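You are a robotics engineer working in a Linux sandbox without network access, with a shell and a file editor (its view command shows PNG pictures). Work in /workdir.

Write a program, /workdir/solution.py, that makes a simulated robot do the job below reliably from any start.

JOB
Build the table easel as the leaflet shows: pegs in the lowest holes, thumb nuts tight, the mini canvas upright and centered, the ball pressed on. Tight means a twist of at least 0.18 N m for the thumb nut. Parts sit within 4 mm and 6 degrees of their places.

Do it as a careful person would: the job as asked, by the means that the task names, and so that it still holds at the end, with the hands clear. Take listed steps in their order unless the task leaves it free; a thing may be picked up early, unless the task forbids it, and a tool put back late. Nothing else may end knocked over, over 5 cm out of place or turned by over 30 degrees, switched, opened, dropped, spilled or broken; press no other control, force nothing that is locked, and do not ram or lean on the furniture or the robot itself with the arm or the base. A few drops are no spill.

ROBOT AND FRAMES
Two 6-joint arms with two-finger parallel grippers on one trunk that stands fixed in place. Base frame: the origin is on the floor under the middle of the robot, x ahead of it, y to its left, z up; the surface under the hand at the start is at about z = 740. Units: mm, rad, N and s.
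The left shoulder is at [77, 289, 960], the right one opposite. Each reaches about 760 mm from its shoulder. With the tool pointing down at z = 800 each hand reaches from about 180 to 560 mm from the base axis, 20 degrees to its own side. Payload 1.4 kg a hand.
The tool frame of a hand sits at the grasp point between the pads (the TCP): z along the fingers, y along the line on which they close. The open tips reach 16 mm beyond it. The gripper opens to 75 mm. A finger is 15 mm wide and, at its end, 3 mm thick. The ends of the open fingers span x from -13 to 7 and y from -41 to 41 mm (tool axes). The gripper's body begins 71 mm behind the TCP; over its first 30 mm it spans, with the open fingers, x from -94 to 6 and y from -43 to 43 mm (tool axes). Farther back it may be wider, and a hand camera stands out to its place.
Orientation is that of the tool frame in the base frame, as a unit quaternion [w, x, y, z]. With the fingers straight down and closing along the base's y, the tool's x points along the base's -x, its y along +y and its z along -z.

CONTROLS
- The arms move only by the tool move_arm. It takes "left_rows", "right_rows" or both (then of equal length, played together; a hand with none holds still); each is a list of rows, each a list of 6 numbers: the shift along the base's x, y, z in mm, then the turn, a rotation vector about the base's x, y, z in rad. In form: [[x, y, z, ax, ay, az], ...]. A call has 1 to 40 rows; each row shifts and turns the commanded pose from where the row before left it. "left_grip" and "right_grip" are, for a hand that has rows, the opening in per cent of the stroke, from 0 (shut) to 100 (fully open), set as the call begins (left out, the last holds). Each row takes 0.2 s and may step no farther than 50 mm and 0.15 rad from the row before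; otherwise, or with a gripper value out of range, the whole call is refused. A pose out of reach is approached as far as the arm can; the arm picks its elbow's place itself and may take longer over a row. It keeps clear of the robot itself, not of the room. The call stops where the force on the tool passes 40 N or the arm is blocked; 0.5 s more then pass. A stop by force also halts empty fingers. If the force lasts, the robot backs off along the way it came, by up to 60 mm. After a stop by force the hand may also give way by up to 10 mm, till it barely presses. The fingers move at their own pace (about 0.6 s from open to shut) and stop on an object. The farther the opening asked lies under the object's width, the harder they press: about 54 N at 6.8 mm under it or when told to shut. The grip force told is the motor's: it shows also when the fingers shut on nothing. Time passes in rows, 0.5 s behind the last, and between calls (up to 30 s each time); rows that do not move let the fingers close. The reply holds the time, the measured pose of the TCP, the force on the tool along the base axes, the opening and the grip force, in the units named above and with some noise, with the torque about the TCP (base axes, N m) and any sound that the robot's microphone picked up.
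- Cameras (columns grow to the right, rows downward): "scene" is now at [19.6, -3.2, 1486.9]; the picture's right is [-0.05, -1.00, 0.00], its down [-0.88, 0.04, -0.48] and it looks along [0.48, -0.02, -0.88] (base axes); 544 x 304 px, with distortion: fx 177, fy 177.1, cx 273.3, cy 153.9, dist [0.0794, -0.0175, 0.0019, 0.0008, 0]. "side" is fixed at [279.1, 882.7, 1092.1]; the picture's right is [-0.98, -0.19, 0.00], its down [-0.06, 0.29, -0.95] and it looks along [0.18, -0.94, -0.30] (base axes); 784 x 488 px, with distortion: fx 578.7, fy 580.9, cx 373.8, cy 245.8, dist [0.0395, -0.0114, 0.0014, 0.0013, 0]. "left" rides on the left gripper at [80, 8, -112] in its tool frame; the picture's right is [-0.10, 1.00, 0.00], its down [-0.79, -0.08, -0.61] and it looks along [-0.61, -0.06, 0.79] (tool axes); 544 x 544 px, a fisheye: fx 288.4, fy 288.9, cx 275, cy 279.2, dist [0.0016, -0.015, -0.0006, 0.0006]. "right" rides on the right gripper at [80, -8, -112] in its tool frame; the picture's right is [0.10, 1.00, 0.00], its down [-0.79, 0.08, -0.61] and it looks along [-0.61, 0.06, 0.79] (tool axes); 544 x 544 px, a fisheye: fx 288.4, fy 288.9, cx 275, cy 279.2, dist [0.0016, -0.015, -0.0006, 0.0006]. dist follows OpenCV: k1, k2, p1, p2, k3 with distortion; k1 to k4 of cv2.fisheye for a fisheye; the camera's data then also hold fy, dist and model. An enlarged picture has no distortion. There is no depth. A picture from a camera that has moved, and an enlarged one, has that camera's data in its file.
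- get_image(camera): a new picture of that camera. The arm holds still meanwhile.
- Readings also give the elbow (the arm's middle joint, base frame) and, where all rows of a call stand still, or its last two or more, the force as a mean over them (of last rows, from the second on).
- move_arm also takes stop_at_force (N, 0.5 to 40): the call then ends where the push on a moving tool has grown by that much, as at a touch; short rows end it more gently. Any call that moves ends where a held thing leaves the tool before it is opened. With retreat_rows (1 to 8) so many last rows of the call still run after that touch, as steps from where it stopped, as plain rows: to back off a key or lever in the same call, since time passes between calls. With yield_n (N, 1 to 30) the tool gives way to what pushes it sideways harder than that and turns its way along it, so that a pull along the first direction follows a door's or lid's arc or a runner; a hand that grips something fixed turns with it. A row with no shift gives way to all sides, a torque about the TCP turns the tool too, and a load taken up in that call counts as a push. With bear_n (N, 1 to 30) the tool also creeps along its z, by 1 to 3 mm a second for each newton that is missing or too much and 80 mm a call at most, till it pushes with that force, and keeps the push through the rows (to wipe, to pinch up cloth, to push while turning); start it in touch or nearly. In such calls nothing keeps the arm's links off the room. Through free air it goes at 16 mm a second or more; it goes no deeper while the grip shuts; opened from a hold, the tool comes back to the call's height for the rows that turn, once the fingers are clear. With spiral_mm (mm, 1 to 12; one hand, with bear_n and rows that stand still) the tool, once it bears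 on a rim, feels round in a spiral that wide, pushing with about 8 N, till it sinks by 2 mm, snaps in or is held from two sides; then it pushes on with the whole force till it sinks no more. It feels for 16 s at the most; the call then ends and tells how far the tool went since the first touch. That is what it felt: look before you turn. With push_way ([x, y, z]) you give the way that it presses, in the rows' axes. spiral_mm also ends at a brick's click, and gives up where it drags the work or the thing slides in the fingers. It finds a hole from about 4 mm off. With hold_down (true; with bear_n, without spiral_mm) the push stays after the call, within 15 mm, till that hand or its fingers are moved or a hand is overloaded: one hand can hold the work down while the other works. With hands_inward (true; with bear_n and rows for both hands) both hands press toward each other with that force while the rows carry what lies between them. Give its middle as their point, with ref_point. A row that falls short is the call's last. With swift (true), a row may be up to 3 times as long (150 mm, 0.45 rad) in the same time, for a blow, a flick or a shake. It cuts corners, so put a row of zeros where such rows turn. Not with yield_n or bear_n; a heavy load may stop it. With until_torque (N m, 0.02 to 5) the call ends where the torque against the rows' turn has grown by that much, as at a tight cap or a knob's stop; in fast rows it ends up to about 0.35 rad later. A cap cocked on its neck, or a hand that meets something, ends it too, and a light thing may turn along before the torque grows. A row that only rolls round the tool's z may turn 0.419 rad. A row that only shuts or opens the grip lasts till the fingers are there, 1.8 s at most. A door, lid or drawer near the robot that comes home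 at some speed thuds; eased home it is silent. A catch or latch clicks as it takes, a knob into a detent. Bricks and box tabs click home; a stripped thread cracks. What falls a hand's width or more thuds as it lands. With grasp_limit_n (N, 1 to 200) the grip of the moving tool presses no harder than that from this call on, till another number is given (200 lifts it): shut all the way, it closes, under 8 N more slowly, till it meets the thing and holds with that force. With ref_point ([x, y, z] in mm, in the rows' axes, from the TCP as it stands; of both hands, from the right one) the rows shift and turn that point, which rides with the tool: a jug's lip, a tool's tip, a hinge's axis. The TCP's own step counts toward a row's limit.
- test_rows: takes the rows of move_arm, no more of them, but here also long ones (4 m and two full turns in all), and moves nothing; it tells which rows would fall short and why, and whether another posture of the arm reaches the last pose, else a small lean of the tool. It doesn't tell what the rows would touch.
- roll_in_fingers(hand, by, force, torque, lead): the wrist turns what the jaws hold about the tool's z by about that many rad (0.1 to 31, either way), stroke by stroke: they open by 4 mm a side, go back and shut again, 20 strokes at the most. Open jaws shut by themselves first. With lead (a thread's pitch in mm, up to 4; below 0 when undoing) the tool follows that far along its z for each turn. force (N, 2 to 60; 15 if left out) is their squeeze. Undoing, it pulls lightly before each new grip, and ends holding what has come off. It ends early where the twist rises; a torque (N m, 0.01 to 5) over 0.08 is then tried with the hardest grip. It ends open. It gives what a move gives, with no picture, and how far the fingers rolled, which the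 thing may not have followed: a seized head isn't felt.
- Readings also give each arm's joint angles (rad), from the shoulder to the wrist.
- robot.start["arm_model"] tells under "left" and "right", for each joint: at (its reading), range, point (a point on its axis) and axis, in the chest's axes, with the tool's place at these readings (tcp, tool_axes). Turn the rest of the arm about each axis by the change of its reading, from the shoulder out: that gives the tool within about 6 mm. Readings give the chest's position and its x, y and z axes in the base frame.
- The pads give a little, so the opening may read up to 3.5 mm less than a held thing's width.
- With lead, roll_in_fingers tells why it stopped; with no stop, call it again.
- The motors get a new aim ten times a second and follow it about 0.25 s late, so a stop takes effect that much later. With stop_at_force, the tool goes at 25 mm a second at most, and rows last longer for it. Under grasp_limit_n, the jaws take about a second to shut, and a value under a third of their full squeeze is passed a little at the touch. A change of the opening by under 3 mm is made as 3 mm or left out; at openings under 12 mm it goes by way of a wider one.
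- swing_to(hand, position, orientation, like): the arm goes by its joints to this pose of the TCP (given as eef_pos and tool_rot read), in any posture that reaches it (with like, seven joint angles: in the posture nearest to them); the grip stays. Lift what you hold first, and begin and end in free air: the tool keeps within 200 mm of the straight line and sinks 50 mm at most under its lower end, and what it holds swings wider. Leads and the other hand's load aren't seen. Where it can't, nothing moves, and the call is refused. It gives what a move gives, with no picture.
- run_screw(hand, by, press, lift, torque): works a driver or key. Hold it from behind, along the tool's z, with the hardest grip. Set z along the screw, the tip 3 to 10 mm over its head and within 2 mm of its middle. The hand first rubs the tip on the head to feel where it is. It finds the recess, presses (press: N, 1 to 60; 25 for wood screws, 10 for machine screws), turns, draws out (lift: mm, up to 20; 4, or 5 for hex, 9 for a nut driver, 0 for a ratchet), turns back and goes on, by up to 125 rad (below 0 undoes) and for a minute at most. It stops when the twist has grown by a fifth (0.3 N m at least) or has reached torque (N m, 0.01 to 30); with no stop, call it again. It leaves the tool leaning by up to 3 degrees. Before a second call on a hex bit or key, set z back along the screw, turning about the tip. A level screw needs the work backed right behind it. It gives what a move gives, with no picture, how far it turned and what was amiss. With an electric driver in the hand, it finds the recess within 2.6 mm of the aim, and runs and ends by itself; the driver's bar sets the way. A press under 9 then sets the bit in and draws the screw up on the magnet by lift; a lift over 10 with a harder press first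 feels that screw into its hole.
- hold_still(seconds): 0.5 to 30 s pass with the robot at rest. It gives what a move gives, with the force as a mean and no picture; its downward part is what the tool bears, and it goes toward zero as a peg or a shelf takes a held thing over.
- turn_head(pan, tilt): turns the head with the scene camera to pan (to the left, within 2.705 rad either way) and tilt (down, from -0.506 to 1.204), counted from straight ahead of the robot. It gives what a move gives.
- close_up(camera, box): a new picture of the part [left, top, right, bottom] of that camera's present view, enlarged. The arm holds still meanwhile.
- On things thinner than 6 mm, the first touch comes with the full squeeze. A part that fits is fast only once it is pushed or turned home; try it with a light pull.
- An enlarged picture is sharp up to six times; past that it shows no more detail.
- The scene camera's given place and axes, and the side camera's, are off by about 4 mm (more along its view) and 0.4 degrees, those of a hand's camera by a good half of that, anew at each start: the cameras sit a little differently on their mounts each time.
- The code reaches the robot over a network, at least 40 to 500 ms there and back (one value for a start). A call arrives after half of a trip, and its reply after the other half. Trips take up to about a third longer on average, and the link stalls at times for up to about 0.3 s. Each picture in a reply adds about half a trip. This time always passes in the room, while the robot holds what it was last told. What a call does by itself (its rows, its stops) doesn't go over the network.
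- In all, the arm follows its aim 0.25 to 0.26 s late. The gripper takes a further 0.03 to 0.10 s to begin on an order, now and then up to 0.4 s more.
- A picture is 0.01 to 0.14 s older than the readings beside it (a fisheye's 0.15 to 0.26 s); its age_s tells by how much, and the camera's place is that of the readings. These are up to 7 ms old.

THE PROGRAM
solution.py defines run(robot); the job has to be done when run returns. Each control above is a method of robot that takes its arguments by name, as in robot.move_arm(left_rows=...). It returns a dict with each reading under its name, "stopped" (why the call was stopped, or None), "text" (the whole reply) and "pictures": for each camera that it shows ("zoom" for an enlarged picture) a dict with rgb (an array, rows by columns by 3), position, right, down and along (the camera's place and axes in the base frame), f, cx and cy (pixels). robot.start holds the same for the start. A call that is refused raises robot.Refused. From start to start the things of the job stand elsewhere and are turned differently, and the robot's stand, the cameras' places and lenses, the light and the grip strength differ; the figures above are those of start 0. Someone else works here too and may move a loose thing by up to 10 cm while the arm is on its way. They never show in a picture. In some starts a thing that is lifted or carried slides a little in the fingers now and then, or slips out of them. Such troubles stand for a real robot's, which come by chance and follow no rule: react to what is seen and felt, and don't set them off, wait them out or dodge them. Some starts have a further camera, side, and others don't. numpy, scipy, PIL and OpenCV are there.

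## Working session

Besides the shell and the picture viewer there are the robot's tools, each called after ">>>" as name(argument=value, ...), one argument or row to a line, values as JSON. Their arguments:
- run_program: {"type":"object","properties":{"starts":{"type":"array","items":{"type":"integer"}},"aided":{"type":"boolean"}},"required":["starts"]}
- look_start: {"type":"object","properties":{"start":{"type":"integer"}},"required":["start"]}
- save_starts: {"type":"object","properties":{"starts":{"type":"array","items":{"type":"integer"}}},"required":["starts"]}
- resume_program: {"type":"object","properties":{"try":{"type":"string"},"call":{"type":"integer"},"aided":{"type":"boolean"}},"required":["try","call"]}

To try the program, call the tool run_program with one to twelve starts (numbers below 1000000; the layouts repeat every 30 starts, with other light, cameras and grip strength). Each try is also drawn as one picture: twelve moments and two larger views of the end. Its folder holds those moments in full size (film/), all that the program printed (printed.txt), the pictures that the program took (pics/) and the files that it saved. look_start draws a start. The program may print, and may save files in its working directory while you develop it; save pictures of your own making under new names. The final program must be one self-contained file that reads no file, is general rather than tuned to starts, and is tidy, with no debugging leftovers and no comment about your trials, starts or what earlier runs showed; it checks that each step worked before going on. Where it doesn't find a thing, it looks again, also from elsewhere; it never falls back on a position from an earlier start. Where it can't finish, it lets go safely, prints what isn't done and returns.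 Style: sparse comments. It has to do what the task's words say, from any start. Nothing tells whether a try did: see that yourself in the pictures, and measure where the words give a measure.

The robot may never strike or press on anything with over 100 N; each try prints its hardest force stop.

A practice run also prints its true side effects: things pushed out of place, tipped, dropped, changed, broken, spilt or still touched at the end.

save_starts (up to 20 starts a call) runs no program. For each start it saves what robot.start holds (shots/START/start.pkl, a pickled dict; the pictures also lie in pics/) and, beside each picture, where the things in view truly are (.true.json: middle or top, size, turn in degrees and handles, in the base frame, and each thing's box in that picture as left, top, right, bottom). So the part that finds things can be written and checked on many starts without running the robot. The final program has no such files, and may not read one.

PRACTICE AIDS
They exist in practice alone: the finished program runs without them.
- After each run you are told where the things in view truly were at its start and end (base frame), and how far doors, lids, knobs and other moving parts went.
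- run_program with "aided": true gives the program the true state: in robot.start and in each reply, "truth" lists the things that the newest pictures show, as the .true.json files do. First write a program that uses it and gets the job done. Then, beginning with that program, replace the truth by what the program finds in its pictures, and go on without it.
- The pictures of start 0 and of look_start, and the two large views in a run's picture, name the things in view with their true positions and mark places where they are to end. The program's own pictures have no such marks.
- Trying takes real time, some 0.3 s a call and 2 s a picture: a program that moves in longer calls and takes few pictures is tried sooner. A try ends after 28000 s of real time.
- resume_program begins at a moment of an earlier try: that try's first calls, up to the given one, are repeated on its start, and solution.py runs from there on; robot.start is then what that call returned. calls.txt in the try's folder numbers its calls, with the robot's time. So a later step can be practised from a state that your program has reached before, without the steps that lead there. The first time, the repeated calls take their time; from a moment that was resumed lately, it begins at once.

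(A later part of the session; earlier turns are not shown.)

```bash
cd /workdir; ls; wc -l src/*.py; grep -n "BAR_GRIPS" src/*.py; diff -r old/src_069 src
```

```text
__pycache__
armx.pkl
build.sh
calls.py
dev_head.py
dl.sh
drop.sh
e1.py
e2.py
e3.py
e4.py
err.pkl
exp1.py
exp2.py
exp3.py
exp4.py
exp5.py
fake.py
final.py
geo.json
geo.py
geo_new.json
head.txt
lastlog.sh
lib.py
meas.py
off.py
old
part.sh
pic.py
pics
prune.sh
runs
seg.sh
shots
solution.py
src
start0
study.py
study2.py
sub.py
summ.sh
t_ball.py
t_can2.py
t_canvas.py
t_col.py
t_col2.py
t_col3.py
t_det.py
t_drag.py
t_err0.py
t_err1.py
t_err2.py
t_err3.py
t_far.py
t_fing.py
t_fl.py
t_geo.py
t_grip.py
t_grip2.py
t_hold.py
t_kin.py
t_lag.py
t_mem.py
t_mos.py
t_pick.py
t_pitch.py
t_q.py
t_rail.py
t_reach.py
t_replay.py
t_rew.py
t_site.py
t_small.py
t_surv.py
t_tmp.py
t_tumble.py
t_view.py
tile.py
tmp
x1.py
x10.py
x11.py
x12.py
x13.py
x14.py
x15.py
x16.py
x17.py
x18.py
x19.py
x2.py
x20.py
x21.py
x22.py
x23.py
x3.py
x4.py
x5.py
x6.py
x7.py
x8.py
x9.py
xall.py
xprep.py
xr.py
   103 src/a_geom.py
    61 src/b_kin.py
    70 src/c_cam.py
   116 src/d_shape.py
    86 src/e_parts.py
   243 src/f_fit.py
   194 src/g_arm.py
   139 src/h_plan.py
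   121 src/i_grips.py
   224 src/i_plot.py
   131 src/j_bench.py
   313 src/j_survey.py
   385 src/k_handle.py
   387 src/l_mate.py
   112 src/l_nut.py
   156 src/m_site.py
   244 src/n_build.py
  3085 total
src/i_grips.py:26:BAR_GRIPS = [(np.array((0, 7, 75)) + k * to_bar * y, y, 33, 0) for y, to_bar in ((EX, 83.5), (EZ, 58.5)) for k in (-1, 1)]
src/i_grips.py:39:    grips = BAR_GRIPS if thing.kind == "canvas" and down[1] < -0.7 else GRIPS[thing.kind]
src/i_grips.py:40:    if rough and grips is not BAR_GRIPS:
diff -r old/src_069/e_parts.py src/e_parts.py
50a51,53
>     stretcher = Shape(WOOD).box((-100, 100), (-9, -6), (0, 150))
>     for k in (-1, 1):
>         stretcher.box((k * 67, k * 100), (-6, 9), (0, 150)).box((-67, 67), (-6, 9), (75 + k * 42, 75 + k * 75))
53c56
<                   clamp=clamp, ball=ball, holder=holder, block=block)
---
>                   clamp=clamp, ball=ball, holder=holder, block=block, stretcher=stretcher)
diff -r old/src_069/i_grips.py src/i_grips.py
24a25,26
> # A canvas that lies on its face is taken by a bar of its frame.
> BAR_GRIPS = [(np.array((0, 7, 75)) + k * to_bar * y, y, 33, 0) for y, to_bar in ((EX, 83.5), (EZ, 58.5)) for k in (-1, 1)]
37c39,40
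<     if rough:
---
>     grips = BAR_GRIPS if thing.kind == "canvas" and down[1] < -0.7 else GRIPS[thing.kind]
>     if rough and grips is not BAR_GRIPS:
41,42c44,45
<     steepest = np.clip(min(abs(down @ y) for _, y, _, _ in GRIPS[thing.kind]) + 0.05, 0.3, 0.76)
<     for point, y, width, dislike in GRIPS[thing.kind]:
---
>     steepest = np.clip(min(abs(down @ y) for _, y, _, _ in grips) + 0.05, 0.3, 0.76)
>     for point, y, width, dislike in grips:
diff -r old/src_069/i_plot.py src/i_plot.py
17,19c17
< 
< 
< FLAT_SIDED = ("base", "upright", "ledge", "rail", "mast", "clamp")
---
> FLAT_SIDED = ("base", "upright", "ledge", "rail", "mast", "clamp", "canvas")
37c35
<     ups = T[:3, :3].T[shape.high - shape.low < 60]
---
>     ups = T[:3, :3].T[shape.high - shape.low < 160]
99c97
<         self.unknown |= grown(self.outline(body.shape.hulls, body.world()), margin)
---
>         self.unknown = self.unknown | grown(self.outline(body.shape.hulls, body.world()), margin)
125a124,127
>     def patch(self, kind):
>         tints = (WHITE, BLUE, BLACK, WOOD) if kind == "canvas" else (SHAPES[kind].tint,)
>         return np.any([self.tinted[tint] for tint in tints], 0)
> 
170d171
<         patch = self.tinted[shape.tint] | (self.tinted[BLUE] | self.tinted[BLACK]) * (kind == "canvas")
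172c173
<             found, poses = self.matches(main_hulls(kind), rest, patch), []
---
>             found, poses = self.matches(main_hulls(kind), rest, self.patch(kind)), []
206c207
<     layers = [plot.votes(closed(plot.tinted[SHAPES[kind].tint] & ~plot.unknown, 2)) for plot in plots]
---
>     layers = [plot.votes(closed(plot.patch(kind) & ~plot.unknown, 2)) for plot in plots]
diff -r old/src_069/j_survey.py src/j_survey.py
130c130
<         if all(t in lying for t in self.of_kind("canvas")) and self.find_stand(plot):
---
>         if all(t in lying and not t.fallen for t in self.of_kind("canvas")) and self.find_stand(plot):
134,135c134,137
<             if not self.confirm(plot, group):
<                 if len(group) > 1 or thing.kind == "holder":
---
>             if thing.kind == "canvas" and thing.fallen or not self.confirm(plot, group):
>                 if thing.kind == "canvas":
>                     self.find_canvas(plot, thing)
>                 elif len(group) > 1 or thing.kind == "holder":
139d140
<                     continue
141c142
<             for t in group:
---
>             for t in set(group) & set(self.things):
146c147
<             for _, T in plot.matches(main_hulls(kind), resting(kind)[0], plot.tinted[SHAPES[kind].tint])[:1]:
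---
>             for _, T in plot.matches(main_hulls(kind), resting(kind)[0], plot.patch(kind))[:1]:
158a160,170
> 
>     def find_canvas(self, plot, canvas):
>         """Finds the canvas after a fall; as its back shows no top or bottom, it is taken to have turned the least."""
>         before, bare = canvas.world(), copy.copy(plot)
>         bare.cover(self.of_kind("holder")[0], 4)
>         found = [m for T in resting("canvas") for m in bare.matches(main_hulls("canvas"), T, bare.patch("canvas"))]
>         canvas.put(max(found, key=lambda f: f[0], default=(0, before))[1]).doubted = True
>         log("CANVAS guess", max([f[0] for f in found], default=0), middle(canvas), canvas.world()[2, :3])
>         self.find_lean(canvas)
>         if (canvas.world() * before)[:3, ::2].sum() < 0:
>             canvas.put(canvas.world() @ shift(z=150) @ turn(EY, math.pi))
diff -r old/src_069/k_handle.py src/k_handle.py
64a65
>         itself = Node(T, shape=SHAPES["stretcher" if thing.kind == "canvas" else thing.kind])
71c72
<             found[k] += strain(hand_gaps(runs[k, 0], wide, [Node(T, shape=thing.shape)], NEVER), 4, 0)
---
>             found[k] += strain(hand_gaps(runs[k, 0], wide, [itself], NEVER), 4, 0)
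179c180
<         if thing.kind == "canvas":
---
>         if self.racked(thing):
183c184
<             arm.slide(moved(arm.T, 22 * EZ), 8)
---
>             arm.slide(moved(arm.T, (42 if thing.kind == "canvas" else 22) * EZ), 8)
195a197,199
>     def racked(self, thing):
>         return thing.kind == "canvas" and norm(thing.world()[:3, 3] - self.of_kind("holder")[0].world()[:3, 3]) < 20
> 
335a340,345
> 
>     def lose(self, thing):
>         """Gives up a part that has fallen; the canvas may well be standing there, so the arms go on avoiding it."""
>         self.mistrust(thing.put(thing.world()))
>         if thing.kind != "canvas":
>             self.things.remove(thing)
diff -r old/src_069/l_mate.py src/l_mate.py
302,304d301
<     def racked(self, thing):
<         return thing.kind == "canvas" and norm(thing.world()[:3, 3] - self.of_kind("holder")[0].world()[:3, 3]) < 30
< 
356c353,354
<                 staged = [(p, t) for t in loose for p in [self.staged_plan(seat, t)] if p]
---
>                 rest = resting("canvas")[0] if seat.kind == "canvas" else None
>                 staged = [(p, t) for t in loose for p in [self.staged_plan(seat, t, rest)] if p]
diff -r old/src_069/n_build.py src/n_build.py
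108,109c108
<             self.mistrust(self.seated[seat])
<             self.things.remove(self.seated.pop(seat))
---
>             self.lose(self.seated.pop(seat))
173,174c172
<                 self.mistrust(arm.held)
<                 self.things.remove(arm.held)
---
>                 self.lose(arm.held)
```

```bash
cd /workdir; cat x22.py; echo ------; cat x10.py; echo -----; cat xall.py; echo ------; cat dev_head.py; echo -----; cat build.sh; cat summ.sh; cat off.py
```

```text
import random
def drop_canvas(b, arm, q, k):
    corners = b.space(arm).route(q, 25) or [q]
    qs, last = [], arm.q
    for c in corners:
        n = int(np.abs(c - last).max() / 0.07) + 2
        ease = np.linspace(0, 1, n + 1)[1:]
        qs += [last + (c - last) * (0.5 * t + 0.5 * t * t * (3 - 2 * t)) for t in ease] + [c]
        last = c
    rows = arm._rows(np.array(qs))
    if k: arm.play(rows[:k])
    log('DROP at', k, len(rows), arm.held.world()[:3].round(2).tolist())
    arm.play(rows[k:k + 4], arm.gap + 5)
    arm.set_gap(0)
def run(robot):
    b = Builder(Spy(robot))
    for name, step, attempts in b.building()[:3]: b.persist(step, attempts)
    thing = b.of_kind('canvas')[0]
    coming, shut, width, dislike = grips_for(thing, True)
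    arm = b.arms[0]
    cost = b.pick_costs(arm, thing, coming, opening(coming, shut, width), dislike)
    i = cost.argmin()
    b.pick(thing, Plan(cost[i], arm, coming[i], shut[i], width[i], None))
    T = thing.world()
    goal = shift(400, 120, 880) @ turn(EZ, 2.9 if T[0, 0] < 0 else -1.0) @ turn(EX, -10 * DEG) @ inv(thing.local())
    opts = [shift(400, 120, 880) @ turn(EZ, a) @ turn(EX, -10 * DEG) @ inv(thing.local()) for a in (1.6, 2.9, 0.7, 2.2)]
    q, room = arm.joints(np.array(opts))
    drop_canvas(b, arm, q[room.argmax()], random.choice([0, 1, 2, 3, 4]))
    arm.held = None
    b.things.remove(thing)
    b.withdraw(arm); b.park(arm)
    log('TRUTH', truth(b, 'canvas', 'holder'))
------
def job(b, first, last=99):
    t0 = time.time()
    try:
        for n, (name, step, attempts) in list(enumerate(b.building() + b.tidying() + b.checking(), -4))[first + 4:last + 5]:
            b.persist(step, attempts); save('p' if n == -2 else f'{n + 1}', b)
            log('CLOCK', n, name.split()[-1], round(time.time() - t0), round(time.process_time()), *[judge(b, k).lstrip('abcdefghijklmnopqrstuvwxyz') for k in range(min(n + 1, 12))])
        log('DONE', round(time.time() - t0), round(time.process_time()))
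    except Exception:
        log('FAILED', traceback.format_exc())
    b.stand_back()
    log('VERDICT', *[judge(b, n, n == 0) for n in range(12)])
-----
def run(robot):
    job(Builder(Spy(robot)), -4)
------

import pickle, time, traceback
LOG = open("log.txt", "w")
np.set_printoptions(precision=2, suppress=True, linewidth=200)
def log(*a):
    print(*a, file=LOG, flush=True)
NAMES={'easel base':'base','easel upright':'upright','ledge peg':'peg','canvas ledge':'ledge','cross rail':'rail','thumb nut':'nut','easel mast':'mast','mini canvas':'canvas','canvas clamp':'clamp','mast ball':'ball','canvas holder':'holder','peg holder':'block'}
def truth_pose(t):
    T=pose(t['centre'],rot(EZ*t['yaw']*DEG)@rot(EX*t['tilt']*DEG))
    if t['name']=='mini canvas': return T@turn(EX,-math.pi/2)@shift(0,0,-75)
    if t['name']=='ledge peg': T=T@turn(EX,math.pi)
    return T@shift(0,0,-t['size'][2]/2)
def aided(robot, cls=None):
    b = (cls or Planner)(Spy(robot))
    b.things = [new_thing(NAMES[t['name']], truth_pose(t), 1, 1) for t in robot.start['truth'] if t['name'] in NAMES]
    b.of_kind('base')[0].loosen()
    x = b.of_kind('block')[0].T[0, 3] + 340
    b.edge = x - 340 - 95
    b.fixtures = [Node(np.eye(4), shape=Shape(WHITE).solid([(x + a, y, z) for y in (-400, 300) for a, z in ((0, 740), (150, 1010), (250, 740))]).done())]
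    for a in b.arms: b.aim_camera(a)
    for a in b.arms: a.follow([PARKED])
    return b

class Spy:
    def __init__(self, robot, calls=0):
        self.__dict__.update(r=robot, calls=calls, start=robot.start, Refused=robot.Refused, last=None, known={})
    def __getattr__(self, name):
        f = getattr(self.r, name)
        def call(**kw):
            self.calls += 1
            r = f(**kw); self.last = r
            if name in ('get_image', 'close_up'):
                for k in {t['name'] for t in r.get('truth', [])}: self.known[k] = [t for t in r['truth'] if t['name'] == k]
            extra = [l for l in r['text'].split('\n') if not l.startswith(('time', 'left_', 'right_', 'chest', 'head', 'left j', 'right j', 'picture', 'truth', 'stops so far')) and l.strip()]
            if extra and name not in ('get_image', 'close_up'): log('   #', self.calls, name, *extra)
            return r
        return call
class _P(pickle.Pickler):
    def persistent_id(self, o):
        if isinstance(o, Spy): return ('robot',)
        if isinstance(o, type) and globals().get(o.__name__) is o and o.__module__ == __name__: return ('class', o.__name__)
        if isinstance(o, Shape):
            for k, s in SHAPES.items():
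                if s is o: return ('shape', k)
        if isinstance(o, Seat): return ('seat', SEATS.index(o))
def save(tag, b, **more):
    with open(f'state_{tag}.pkl', 'wb') as f: _P(f).dump((b, b.robot.calls, more))
    log('SAVED', tag, 'call', b.robot.calls)
def load(robot, path):
    spy = Spy(robot)
    class U(pickle.Unpickler):
        def persistent_load(self, p):
            return spy if p[0] == 'robot' else globals()[p[1]] if p[0] == 'class' else SHAPES[p[1]] if p[0] == 'shape' else SEATS[p[1]]
    b, spy.calls, more = U(open('/workdir/runs/' + path, 'rb')).load()
    b.__dict__.setdefault("aligned", True)
    return b, more
def truth(b, *kinds):
    return [(NAMES[t['name']], t['centre'], t['yaw'], t['tilt']) for t in b.robot.get_image(camera='scene')['truth'] if NAMES.get(t['name']) in kinds]
SHOWN = [0]
def show(fit, views):
    ims = []
    for view in views:
        im = view.rgb.copy()
        for t in fit.traces:
            if t.view is not view: continue
            for p, h in zip(t.uv + t.offsets()[:, None] * t.across, t.hit):
                cv2.circle(im, tuple(int(round(c * 16)) for c in p), 12, (0, 255, 0) if h > .3 else (255, 0, 255), -1, cv2.LINE_AA, 4)
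        ims.append(cv2.resize(im, (544, 544)) if im.shape[:2] != (544, 544) else im)
    SHOWN[0] += 1
    cv2.imwrite(f'w{SHOWN[0]:03d}.jpg', np.hstack(ims)[..., ::-1]); log('     shown', SHOWN[0])
def judge(b, n, fresh=False):
    if fresh and 'truth' in b.robot.start: b.robot.get_image(camera='scene')
    T = b.robot.known
    if 'easel base' not in T: return ''
    seat = SEATS[n]; t = T['easel base'][0]
    beam = truth_pose(t) @ BEAM
    want = apply(seat.poses[0], SHAPES[seat.kind].centre)
    c = [apply(inv(beam), t['centre']) - want for name, ts in T.items() if NAMES.get(name) == seat.kind for t in ts]
    return f"{seat.kind}{np.round(min(c, key=norm), 0).astype(int).tolist()}".replace(' ', '') if c else seat.kind + '?'
-----
#!/bin/bash
# build.sh extra.py...  -> solution.py (dev build)
cd /workdir; cat src/[a-y]_*.py dev_head.py "$@" > solution.py; python -m py_compile solution.py && wc -l solution.py
#!/bin/bash
# summ.sh NNN : one short block per start
cd /workdir; for d in runs/$1_*; do echo "== $d miss $(grep -c ^MISS $d/log.txt) stir $(grep -c ^STIR $d/log.txt) jam $(grep -c ^JAM $d/log.txt) staged $(grep -c ^put $d/log.txt) calls $(wc -l < $d/calls.txt) last $(grep ^CLOCK $d/log.txt | tail -1 | cut -d" " -f2-5)"; grep -n -e ^TROUBLE -e ^RESEAT -e ^DONE -e Error -e 'left the tool' -e 'thud' $d/log.txt | cut -c1-110 | head -${2:-8}; grep ^VERDICT $d/log.txt; done
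exec(open('/workdir/fake.py').read())
from PIL import Image
class Null:
    calls=0
    class Refused(Exception): pass
def save(*a,**k): pass
def load(path):
    class U(pickle.Unpickler):
        def persistent_load(self, p):
            return Null() if p[0] == 'robot' else globals()[p[1]] if p[0] == 'class' else SHAPES[p[1]] if p[0] == 'shape' else SEATS[p[1]]
    b, calls, more = U(open('/workdir/runs/' + path, 'rb')).load()
    return b
def pic_of(d,call):
    calls=[l.split() for l in open(f'/workdir/runs/{d}/calls.txt')]
    pc=[int(c[0]) for c in calls if c[3] in('close_up','get_image')]
    pics=sorted([p for p in glob.glob(f'/workdir/runs/{d}/pics/*.png') if not p.split('/')[-1].startswith('000_')],key=lambda p:int(p.split('/')[-1].split('_')[0]))
    p=dict(zip(pc[len(pc)-len(pics):],pics))[call]
    j=json.load(open(p[:-4]+'.json')); j['rgb']=np.array(Image.open(p).convert('RGB'))
    return View(j)
def write(*ims): cv2.imwrite('/workdir/tmp/a.png',np.hstack(ims)[...,::-1])
```

```bash
cd /workdir; cat src/j_survey.py; sed -n 1,60p src/i_grips.py
```

```text
# ---------------------------------------------------------------- keeping track of where things are

CUBE = np.array([(x, y, z) for x in (-1, 1) for y in (-1, 1) for z in (-1, 1)], float)
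STAND = SHAPES["holder"].hulls + [hull + (0, 0, 6) for hull in SHAPES["canvas"].hulls]


class Surveyor(Bench):
    def aim_head(self, pan):
        self.robot.turn_head(pan=pan, tilt=1.07)
        whole = View(self.robot.get_image(camera="scene")["pictures"]["scene"])
        uv = whole.project([(x, y, TABLE) for x in (170, 900) for y in (-560, 740)])
        low, high = np.maximum(uv.min(0), 4), np.minimum(uv.max(0), (whole.w - 5, whole.h - 5))
        half = (high - low) / 2
        self.tiles = [[int(v) for v in np.r_[low + half * k - 4, low + half * k + half + 4]]
                      for k in ((0, 0), (0, 1), (1, 0), (1, 1))]
        self.head = Node(whole.T)

    def overview(self):
        for arm in self.arms:
            self.park(arm)
        self.overview_views = [View(self.robot.close_up(camera="scene", box=box)["pictures"]["zoom"])
                               for box in self.tiles]
        for view in self.overview_views:
            view.node = self.head
        return Plot(self.overview_views)

    def mask_room(self, plot, beyond=0):
        plot.unknown |= ((GROUND[..., 0] < self.edge - beyond) | (GROUND[..., 1] < self.ends[0])
                         | (GROUND[..., 1] > self.ends[1]))
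        for body in self.fixtures + self.hands():
            plot.cover(body, 0)
        plot.unknown |= plot.outline(PLATFORM.shape.hulls[:1], np.eye(4))
        for arm in self.arms:
            balls = limb_balls(arm, *arm.links(arm.q[None])[:2])[0]
            cubes = [c + 0.7 * r * CUBE for c, r in zip(balls, LIMB_RADII) if c[2] + r < plot.eye[2]]
            plot.unknown |= plot.outline(cubes, np.eye(4))

    def first_survey(self):
        for pan in (0, 0.2, -0.2):
            self.things, self.fixtures = [], []
            self.aim_head(pan)
            plot = self.overview()
            self.edge, *self.ends = plot.table_limits()
            self.mask_room(plot)
            self.find_stand(plot)
            self.fixtures = [body for body in [plot.leaflet()] if body]
            self.mask_room(plot)
            self.find_missing(plot)
            if self.of_kind("base") and self.of_kind("holder"):
                return
        raise Trouble("the base or the canvas holder can't be found")

    def find_stand(self, plot):
        """Finds the canvas standing in its holder."""
        found = plot.matches(STAND, shift(z=TABLE), plot.tinted[BLUE] | plot.tinted[BLACK] | plot.tinted[WHITE])
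        log("stand", found and found[0][0])
        if not found or found[0][0] < 0.5:
            return False
        T = found[0][1]
        facing = np.sign((plot.eye - T[:3, 3]) @ T[:3, 1])
        face = plot.outline([np.array([(x, 9 * facing, z) for x in (-80, 80) for z in (45, 140)])], T)
        painted = (plot.tinted[BLUE] | plot.tinted[BLACK])[face].mean() > 0.4
        T = T @ turn(EZ, math.pi * (painted == (facing > 0)))
        stand = [new_thing("holder", T, 5, 2), new_thing("canvas", T @ shift(z=6), 5, 2)]
        fit = Fit(plot.views, stand, [], 10)
        if self.things and fit.quality(stand[1]) < 0.6:
            return False
        self.things = [t for t in self.things if t.kind not in ("holder", "canvas")] + stand
        for thing in stand:
            thing.put(thing.local(), play=lying_play(T, 4, 1.5))
            plot.cover(thing, 4)
        return True

    def missing(self):
        return [kind for kind, n in KIT.items() for _ in range(n - len(self.of_kind(kind)))]

    def find_missing(self, plot):
        """The plain finds go first, so that a part isn't taken for another that is out of sight."""
        for least in (1.45, 0):
            for kind in self.missing():
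                thing = plot.find(kind, self.things + self.hands(), least)
                log("found", kind, thing and middle(thing))
                if thing:
                    thing.fallen = kind in self.dropped
                    self.things.append(thing)
                    plot.cover(thing)

    def align_head(self):
        """Brings the head into line with what the hands have seen, provided that the base has stayed put."""
        base, T, plot = self.base(), self.base().world(), self.overview()
        self.mask_room(plot)
        there, d = self.confirm(plot, [base]), gap_between(T, base.world())
        log("base stayed", there, d / MM_DEG)
        if not there or norm(d[:2]) + 100 * abs(d[5]) > 4:
            raise Trouble("the base has been moved")
        base.put(T)
        self.head.loosen([5, 5, 6, 0.6, 0.6, 0.6])
        for reach in (16, 5):
            fit = Fit(self.overview_views, self.things, [], reach, 2)
        log("head", self.head.play @ self.head.x / MM_DEG, [round(fit.quality(t), 2) for t in self.things])
        for node in fit.nodes:
            fit.keep(node)
        self.head.loosen()
        self.aligned = True

    def confirm(self, plot, group):
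        """Checks that a thing, with what hangs on it, is where it was thought to be or hidden from view."""
        thing = group[0]
        if np.mean([plot.share(t, plot.unknown) for t in group]) > 0.6:
            return not thing.doubted
        for t in group[1:]:
            t.loosen()
        thing.put(thing.local(), play=lying_play(thing.local(), 4, 400 / thing.shape.radius))
        for reach in (10, 4):
            fit = Fit(plot.views, group, self.things + self.hands(), reach, 2)
        tinted = plot.share(thing, plot.tinted[thing.shape.tint] | plot.tinted[BLACK] | plot.unknown)
        log("confirm", thing.kind, round(fit.quality(thing), 2), round(tinted, 2))
        mottled = len(group) > 1 or thing.kind == "canvas"
        good = fit.quality(thing) > (0.8 if thing.doubted else 0.62) and (tinted > 0.6 or mottled)
        thing.put(thing.local() if good else thing.T, play=lying_play(thing.T, 3, 1))
        return good

    def survey(self):
        """Looks over the table again and finds what has moved."""
        plot = self.overview()
        self.mask_room(plot)
        lying = [t for t in self.things if t.parent is None]
        if all(t in lying and not t.fallen for t in self.of_kind("canvas")) and self.find_stand(plot):
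            lying = [t for t in lying if t in self.things]
        for thing in sorted(lying, key=lambda t: -t.shape.radius):
            group = [thing] + [t for t in self.things if t.parent is thing]
            if thing.kind == "canvas" and thing.fallen or not self.confirm(plot, group):
                if thing.kind == "canvas":
                    self.find_canvas(plot, thing)
                elif len(group) > 1 or thing.kind == "holder":
                    self.relocate(plot, group)
                else:
                    self.things.remove(thing)
            thing.doubted = False
            for t in set(group) & set(self.things):
                plot.cover(t)
        self.find_missing(plot)
        self.search()
        for kind in set(self.missing()) & set(FLAT_SIDED):
            for _, T in plot.matches(main_hulls(kind), resting(kind)[0], plot.patch(kind))[:1]:
                self.things.append(new_thing(kind, T))
                self.things[-1].fallen = self.things[-1].doubted = True
        for thing in [t for t in self.things if t.fallen and t.parent is None and t.kind in FLAT_SIDED]:
            self.find_lean(thing)

    def relocate(self, plot, group):
        hulls = [apply(inv(group[0].world()) @ t.world(), hull) for t in group for hull in t.shape.hulls]
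        patch = np.any([plot.tinted[t.shape.tint] for t in group], 0) | plot.tinted[BLUE] * (len(group) > 10)
        found = plot.matches(hulls, shift(z=TABLE), patch)
        if found and found[0][0] > 0.5:
            group[0].put(found[0][1])
            self.confirm(plot, group)

    def find_canvas(self, plot, canvas):
        """Finds the canvas after a fall; as its back shows no top or bottom, it is taken to have turned the least."""
        before, bare = canvas.world(), copy.copy(plot)
        bare.cover(self.of_kind("holder")[0], 4)
        found = [m for T in resting("canvas") for m in bare.matches(main_hulls("canvas"), T, bare.patch("canvas"))]
        canvas.put(max(found, key=lambda f: f[0], default=(0, before))[1]).doubted = True
        log("CANVAS guess", max([f[0] for f in found], default=0), middle(canvas), canvas.world()[2, :3])
        self.find_lean(canvas)
        if (canvas.world() * before)[:3, ::2].sum() < 0:
            canvas.put(canvas.world() @ shift(z=150) @ turn(EY, math.pi))

    def search(self):
        """Looks with the hands into the places that the head can't see."""
        xs, ys = np.meshgrid(np.arange(self.edge - 30, 800, 22), np.arange(self.ends[0] + 10, self.ends[1], 22))
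        ground = np.c_[xs.ravel(), ys.ravel(), np.full(xs.size, TABLE + 7)]
        bodies = self.things + self.fixtures + [PLATFORM]
        for body in self.fixtures + [PLATFORM]:
            ground = ground[body.shape.distance(apply(inv(body.world()), ground)) > 0]
        need = np.where(in_view(self.head.world(), ground, bodies + self.hands(), 0), 0.02, 1.0)
        for _ in range(8):
            if not set(self.missing()) - {"block"}:
                return
            options = []
            for arm in self.arms:
                aims = ground[self.rng.choice(len(ground), 12, p=need / need.sum())]
                q = np.vstack([self.viewpoints(arm, aim, 120, 260, 420, 1.5)[:6] for aim in aims])
                for qi in q[self.space(arm).gaps(q) > 35] if len(q) else []:
                    C = arm.links(qi)[2] @ arm.lens.T
                    seen = in_view(C, ground, bodies + [Node(C @ inv(arm.lens.T), shape=arm.fingers.shape)], 0.7)
                    seen &= norm(ground - C[:3, 3], axis=1) < 480
                    options.append((need @ seen, arm, qi, seen))
            _, arm, q, seen = max(options, key=lambda o: o[0])
            self.go(arm, q)
            self.find_missing(self.hand_plot(arm, self.things))
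            need[seen] *= 0.05
            self.park(arm)

    def hand_plot(self, arm, known):
        view = arm.snap()
        arm.tool.loosen()
        view.node = Node(arm.lens.world())
        plot = Plot([view])
        self.mask_room(plot, 40)
        for thing in known:
            plot.cover(thing, 4)
        return plot

    def new_side(self, thing, sides, farther=0):
        """Takes a hand's camera to where it sees a thing from as far as may be from the sides so far, and adds that."""
        centre, others, options = middle(thing), [t for t in self.things if t is not thing] + [PLATFORM], []
        for arm in self.arms:
            self.park(arm)
        for arm in self.arms:
            q = self.viewpoints(arm, centre, 1500, 150 + farther, 230 + farther, 1.2)[:200]
            for qi in q[self.space(arm).gaps(q) > 25] if len(q) else []:
                T = arm.links(qi)[2]
                screens = others + [Node(T, shape=arm.fingers.shape)]
                if in_view(T @ arm.lens.T, centre + 12 * OCTAHEDRON, screens, 0.7).all():
                    side = unit((T @ arm.lens.T)[:3, 3] - centre)
                    options.append((norm(side - sides, axis=1).min(), arm, qi, side))
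        if not options:
            raise Trouble(f"no camera gets a view of the {thing.kind}")
        _, arm, q, side = max(options, key=lambda o: o[0])
        self.go(arm, q)
        sides.append(side)
        return arm

    def find_lean(self, thing):
        """Looks from three sides at a part that has fallen, as it may have come to rest on something."""
        kind, others, sides, found = thing.kind, [t for t in self.things if t is not thing], [-EZ], []
        thing.fallen = kind == "clamp"
        plots = [self.hand_plot(self.new_side(thing, sides, 40 + thing.shape.radius), others) for _ in range(3)]
        poses, levers = fillings(plots, kind, middle(thing), self.rng)
        views, before = [plot.views[0] for plot in plots], thing.world()
        for T in (before, *poses):
            thing.put(T, play=np.r_[4, 4, 4, 250 / levers])
            for view in views:
                view.node.loosen((1, 1, 1, 0.2, 0.2, 0.2))
            for reach in (10, 4):
                fit = Fit(views, [thing], others, reach, 2)
            log("lean", kind, round(fit.quality(thing), 2), round(fit.likeness(thing), 2), middle(thing), thing.world()[2, :3], round(unevenness(kind, thing.world()), 1))
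            if fit.quality(thing) > 0.55:
                found.append((fit.likeness(thing), thing.world()))
        T = max(found, key=lambda f: f[0], default=(0, before))[1]
        thing.put(T if unevenness(kind, T) > 4 else laid_flat(kind, T), play=lying_play(T, 3, 2))
        log("LEANS", kind, middle(thing), thing.world()[2, :3], unevenness(kind, thing.world()), len(found))
        if thing.doubted and not found:
            self.things.remove(thing)
        thing.doubted = False

    def examine(self, thing):
        """Looks from several sides at a small part that has fallen, till it is plain how it has come to rest."""
        if thing.kind == "ball":
            return self.find_bore(thing)
        sides, evidence = [-EZ], 0
        rivals = [turn(EZ, a * DEG) @ T for T in resting(thing.kind) for a in range(0, 360, 30)]
        while len(sides) < 6:
            arm, centre = self.new_side(thing, sides), middle(thing)
            view, tallies, poses = arm.snap(centre + (thing.shape.radius + 25) * OCTAHEDRON), [], []
            for T in rivals:
                arm.loosen()
                thing.put(moved(T, centre * (1, 1, 0)), play=lying_play(T, 5, 12))
                self.fit([view], [thing], 14, 2)
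                fit = self.fit([view], [thing], 4, 2)
                tallies.append(fit.tally(thing) + fit.tally(thing, 26))
                poses.append(thing.world())
            found, expected = np.transpose(tallies)
            score = (2 * found - expected) / (found.max() + 8)
            evidence = evidence + score
            best = poses[evidence.argmax()]
            others = [e for e, T in zip(evidence, poses) if not alike(thing.kind, T, best)]
            log("examine", thing.kind, sides[-1], evidence.argmax(), score.reshape(-1, 12).max(1), evidence.max() - max(others))
            thing.put(best, play=lying_play(best, 3, 3))
            if score.max() < 0.3:
                thing.doubted = True
                raise Trouble(f"the {thing.kind} isn't where it was")
            if len(sides) > 2 and evidence.max() > max(others) + 0.15:
                break
        thing.fallen = False

    def find_bore(self, ball):
        """Looks round a fallen ball for the dark spot of its hole; where none shows, the ball stands on it."""
        sides, darkest, R = [-EZ], 0.08, AS_IS
        turns = Rotation.random(6000, self.rng).as_matrix()
        ring = np.array([rot(EZ * a) @ EX for a in np.arange(12) * math.pi / 6])
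        while len(sides) < 8 and darkest < 0.5:
            arm = self.new_side(ball, sides)
            view, C = arm.snap(middle(ball) + 38 * OCTAHEDRON), arm.lens.world()
            red, green, blue = cv2.GaussianBlur(view.smooth, (5, 5), 0).transpose(2, 0, 1)
            labels = ndimage.label(ndimage.binary_fill_holes((red > 1.6 * green + 6) & (green < 1.5 * blue + 10)))[0]
            areas = np.bincount(labels.ravel())[1:]
            if areas.max(initial=0) < 300:
                ball.doubted = True
                raise Trouble("the ball isn't where it was")
            patch = labels == 1 + areas.argmax()
            ray = unit(C[:3, :3] @ view.rays(np.argwhere(patch)[:, ::-1]).mean(0))
            centre, facing = C[:3, 3] + ray * (TABLE + 12.5 - C[2, 3]) / ray[2], turns[turns[:, :, 2] @ ray > 0.3]
            circles = [apply(inv(C), centre + (r * ring - 10 * EZ) @ facing.transpose(0, 2, 1)) for r in (2.5, 5.8)]
            hole, face = (ndimage.map_coordinates(red * patch, view.pixels(c).T[::-1], order=1) + 5 for c in circles)
            contrast = np.log(np.sort(face, 0)[2] / hole.mean(0))
            log("examine ball", sides[-1], round(contrast.max(), 2), facing[contrast.argmax()][:, 2], centre)
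            if contrast.max() > darkest:
                darkest, R = contrast.max(), pose(R=facing[contrast.argmax()])
            T = on_table("ball", R)
            T = moved(T, (centre - apply(T, 10 * EZ)) * (1, 1, 0))
            ball.put(T, play=lying_play(T, 3, 3))
        ball.fallen = False


def in_view(C, points, bodies, cone):
    own = apply(inv(C), points)
    depth = norm(own, axis=1)
    return (first_hit(bodies, C, own / depth[:, None])[0] > depth - 2) & (own[:, 2] > cone * depth)


# ---------------------------------------------------------------- where parts are held and where they go

PAD = 8.0
ALL_ROUND = [rot(EZ * a) @ EY for a in np.arange(12) * math.pi / 12]

# Pad point, closing direction, width and dislike, all in the part's own axes.
GRIPS = {
    "base": [(apply(BEAM, (x, 0, -9)), BEAM[:3, 1], 34, abs(x) / 30) for x in (-35, 0, 35)]
    + [((k * 94, 15, 13), EX, 22, 4) for k in (-1, 1)] + [((0, 68.5, 12), EY, 22, 4)],
    "upright": [((0, 0, z), y, 16, (z - 72) / 60) for z in (72, 95, 125) for y in (EX, EY)],
    "peg": [((0, 0, z), y, w, dislike) for z, w, dislike in ((3, 14, 0), (6.5, 14, 0), (24, 5.5, 3.5))
            for y in ALL_ROUND[::2]] + [((0, 0, 19), EZ, 38, 3)],
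    "ledge": [((x, 0, 12), EY, 56, (x / 36) ** 2) for x in (-90, -44, 0, 44, 90)]
    + [((x, 15, 10), EZ, 20, 2) for x in (-40, 0, 40)],
    "rail": [((x, 0, 8), y, w, abs(x) / 30) for x in (-55, -25, 0, 25, 55) for y, w in ((EY, 29), (EZ, 16))],
    "nut": [((0, 0, z), y, 26, (11 - z) / 2) for z in (7, 11) for y in ALL_ROUND] + [((0, 0, 7), EZ, 14, 2)],
    "mast": [((0, 0, z), y, w, abs(z - 128) / 60) for z in (128, 185, 210) for y, w in ((EX, 22), (EY, 12))],
    "canvas": [((x, 0, 133), EY, 18, abs(x) / 35) for x in (-80, -55, -33, 0, 33, 55, 80)],
    "clamp": [((0, y, 19), EX, 50, (y / 24) ** 2) for y in (-23, -12, 0, 12, 23)]
    + [((x, 0, 19), EY, 58, 1 + abs(x) / 18) for x in (-18, 0, 18)] + [((0, -12, 17), EZ, 20, 2)],
    "ball": [((0, 0, 11), y, 26, 0) for y in ALL_ROUND],
}
# A canvas that lies on its face is taken by a bar of its frame.
BAR_GRIPS = [(np.array((0, 7, 75)) + k * to_bar * y, y, 33, 0) for y, to_bar in ((EX, 83.5), (EZ, 58.5)) for k in (-1, 1)]


def clears_table(T):
    behind_tips = HAND_POINTS[:, 2] < -12
    return table_gaps(HAND_POINTS[behind_tips], HAND_RADII[behind_tips], T) > 3


def grips_for(thing, rough):
    """Tool poses in the part's axes as the fingers come in and once they are shut, with widths and dislikes."""
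    T = thing.world()
    down, found = -T[2, :3], []
    skews, pitches = [(0, 0)], np.arange(-8, 9) * 7.5
    grips = BAR_GRIPS if thing.kind == "canvas" and down[1] < -0.7 else GRIPS[thing.kind]
    if rough and grips is not BAR_GRIPS:
        pitches = np.r_[pitches, np.outer((-1, 1), (41, 47.5, 50, 52, 55)).ravel()]
        skews += [(k * a, 0) for k in (-1, 1) for a in (12, 24, 32, 40, 47)[:5 if thing.kind == "canvas" else 2]]
        skews += [(0, k * 22) for k in (-1, 1) if thing.kind != "canvas"]
    steepest = np.clip(min(abs(down @ y) for _, y, _, _ in grips) + 0.05, 0.3, 0.76)
    for point, y, width, dislike in grips:
        if abs(down @ y) > steepest:
            continue
        z = unit(down - (down @ y) * np.asarray(y))
        for pitch in pitches * DEG:
            for k in (-1, 1):
                shut = frame(point, rot(np.asarray(y) * pitch) @ z, k * np.asarray(y))
                for lean, twist in skews:
                    if thing.kind == "peg" and (twist if width == 14 else lean):
                        continue
                    skew = pose(R=rot(np.cross(y, z) * lean * DEG) @ rot(z * twist * DEG))
                    coming = shift(*point) @ skew @ inv(shift(*point)) @ shut
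                    found.append((coming, shut, width, dislike + abs(pitch) + (abs(lean) + abs(twist)) / 5))
    if not found:
        raise Trouble(f"the {thing.kind} lies so that it can't be taken")
    coming, shut, width, dislike = (np.array(v) for v in zip(*found))
```

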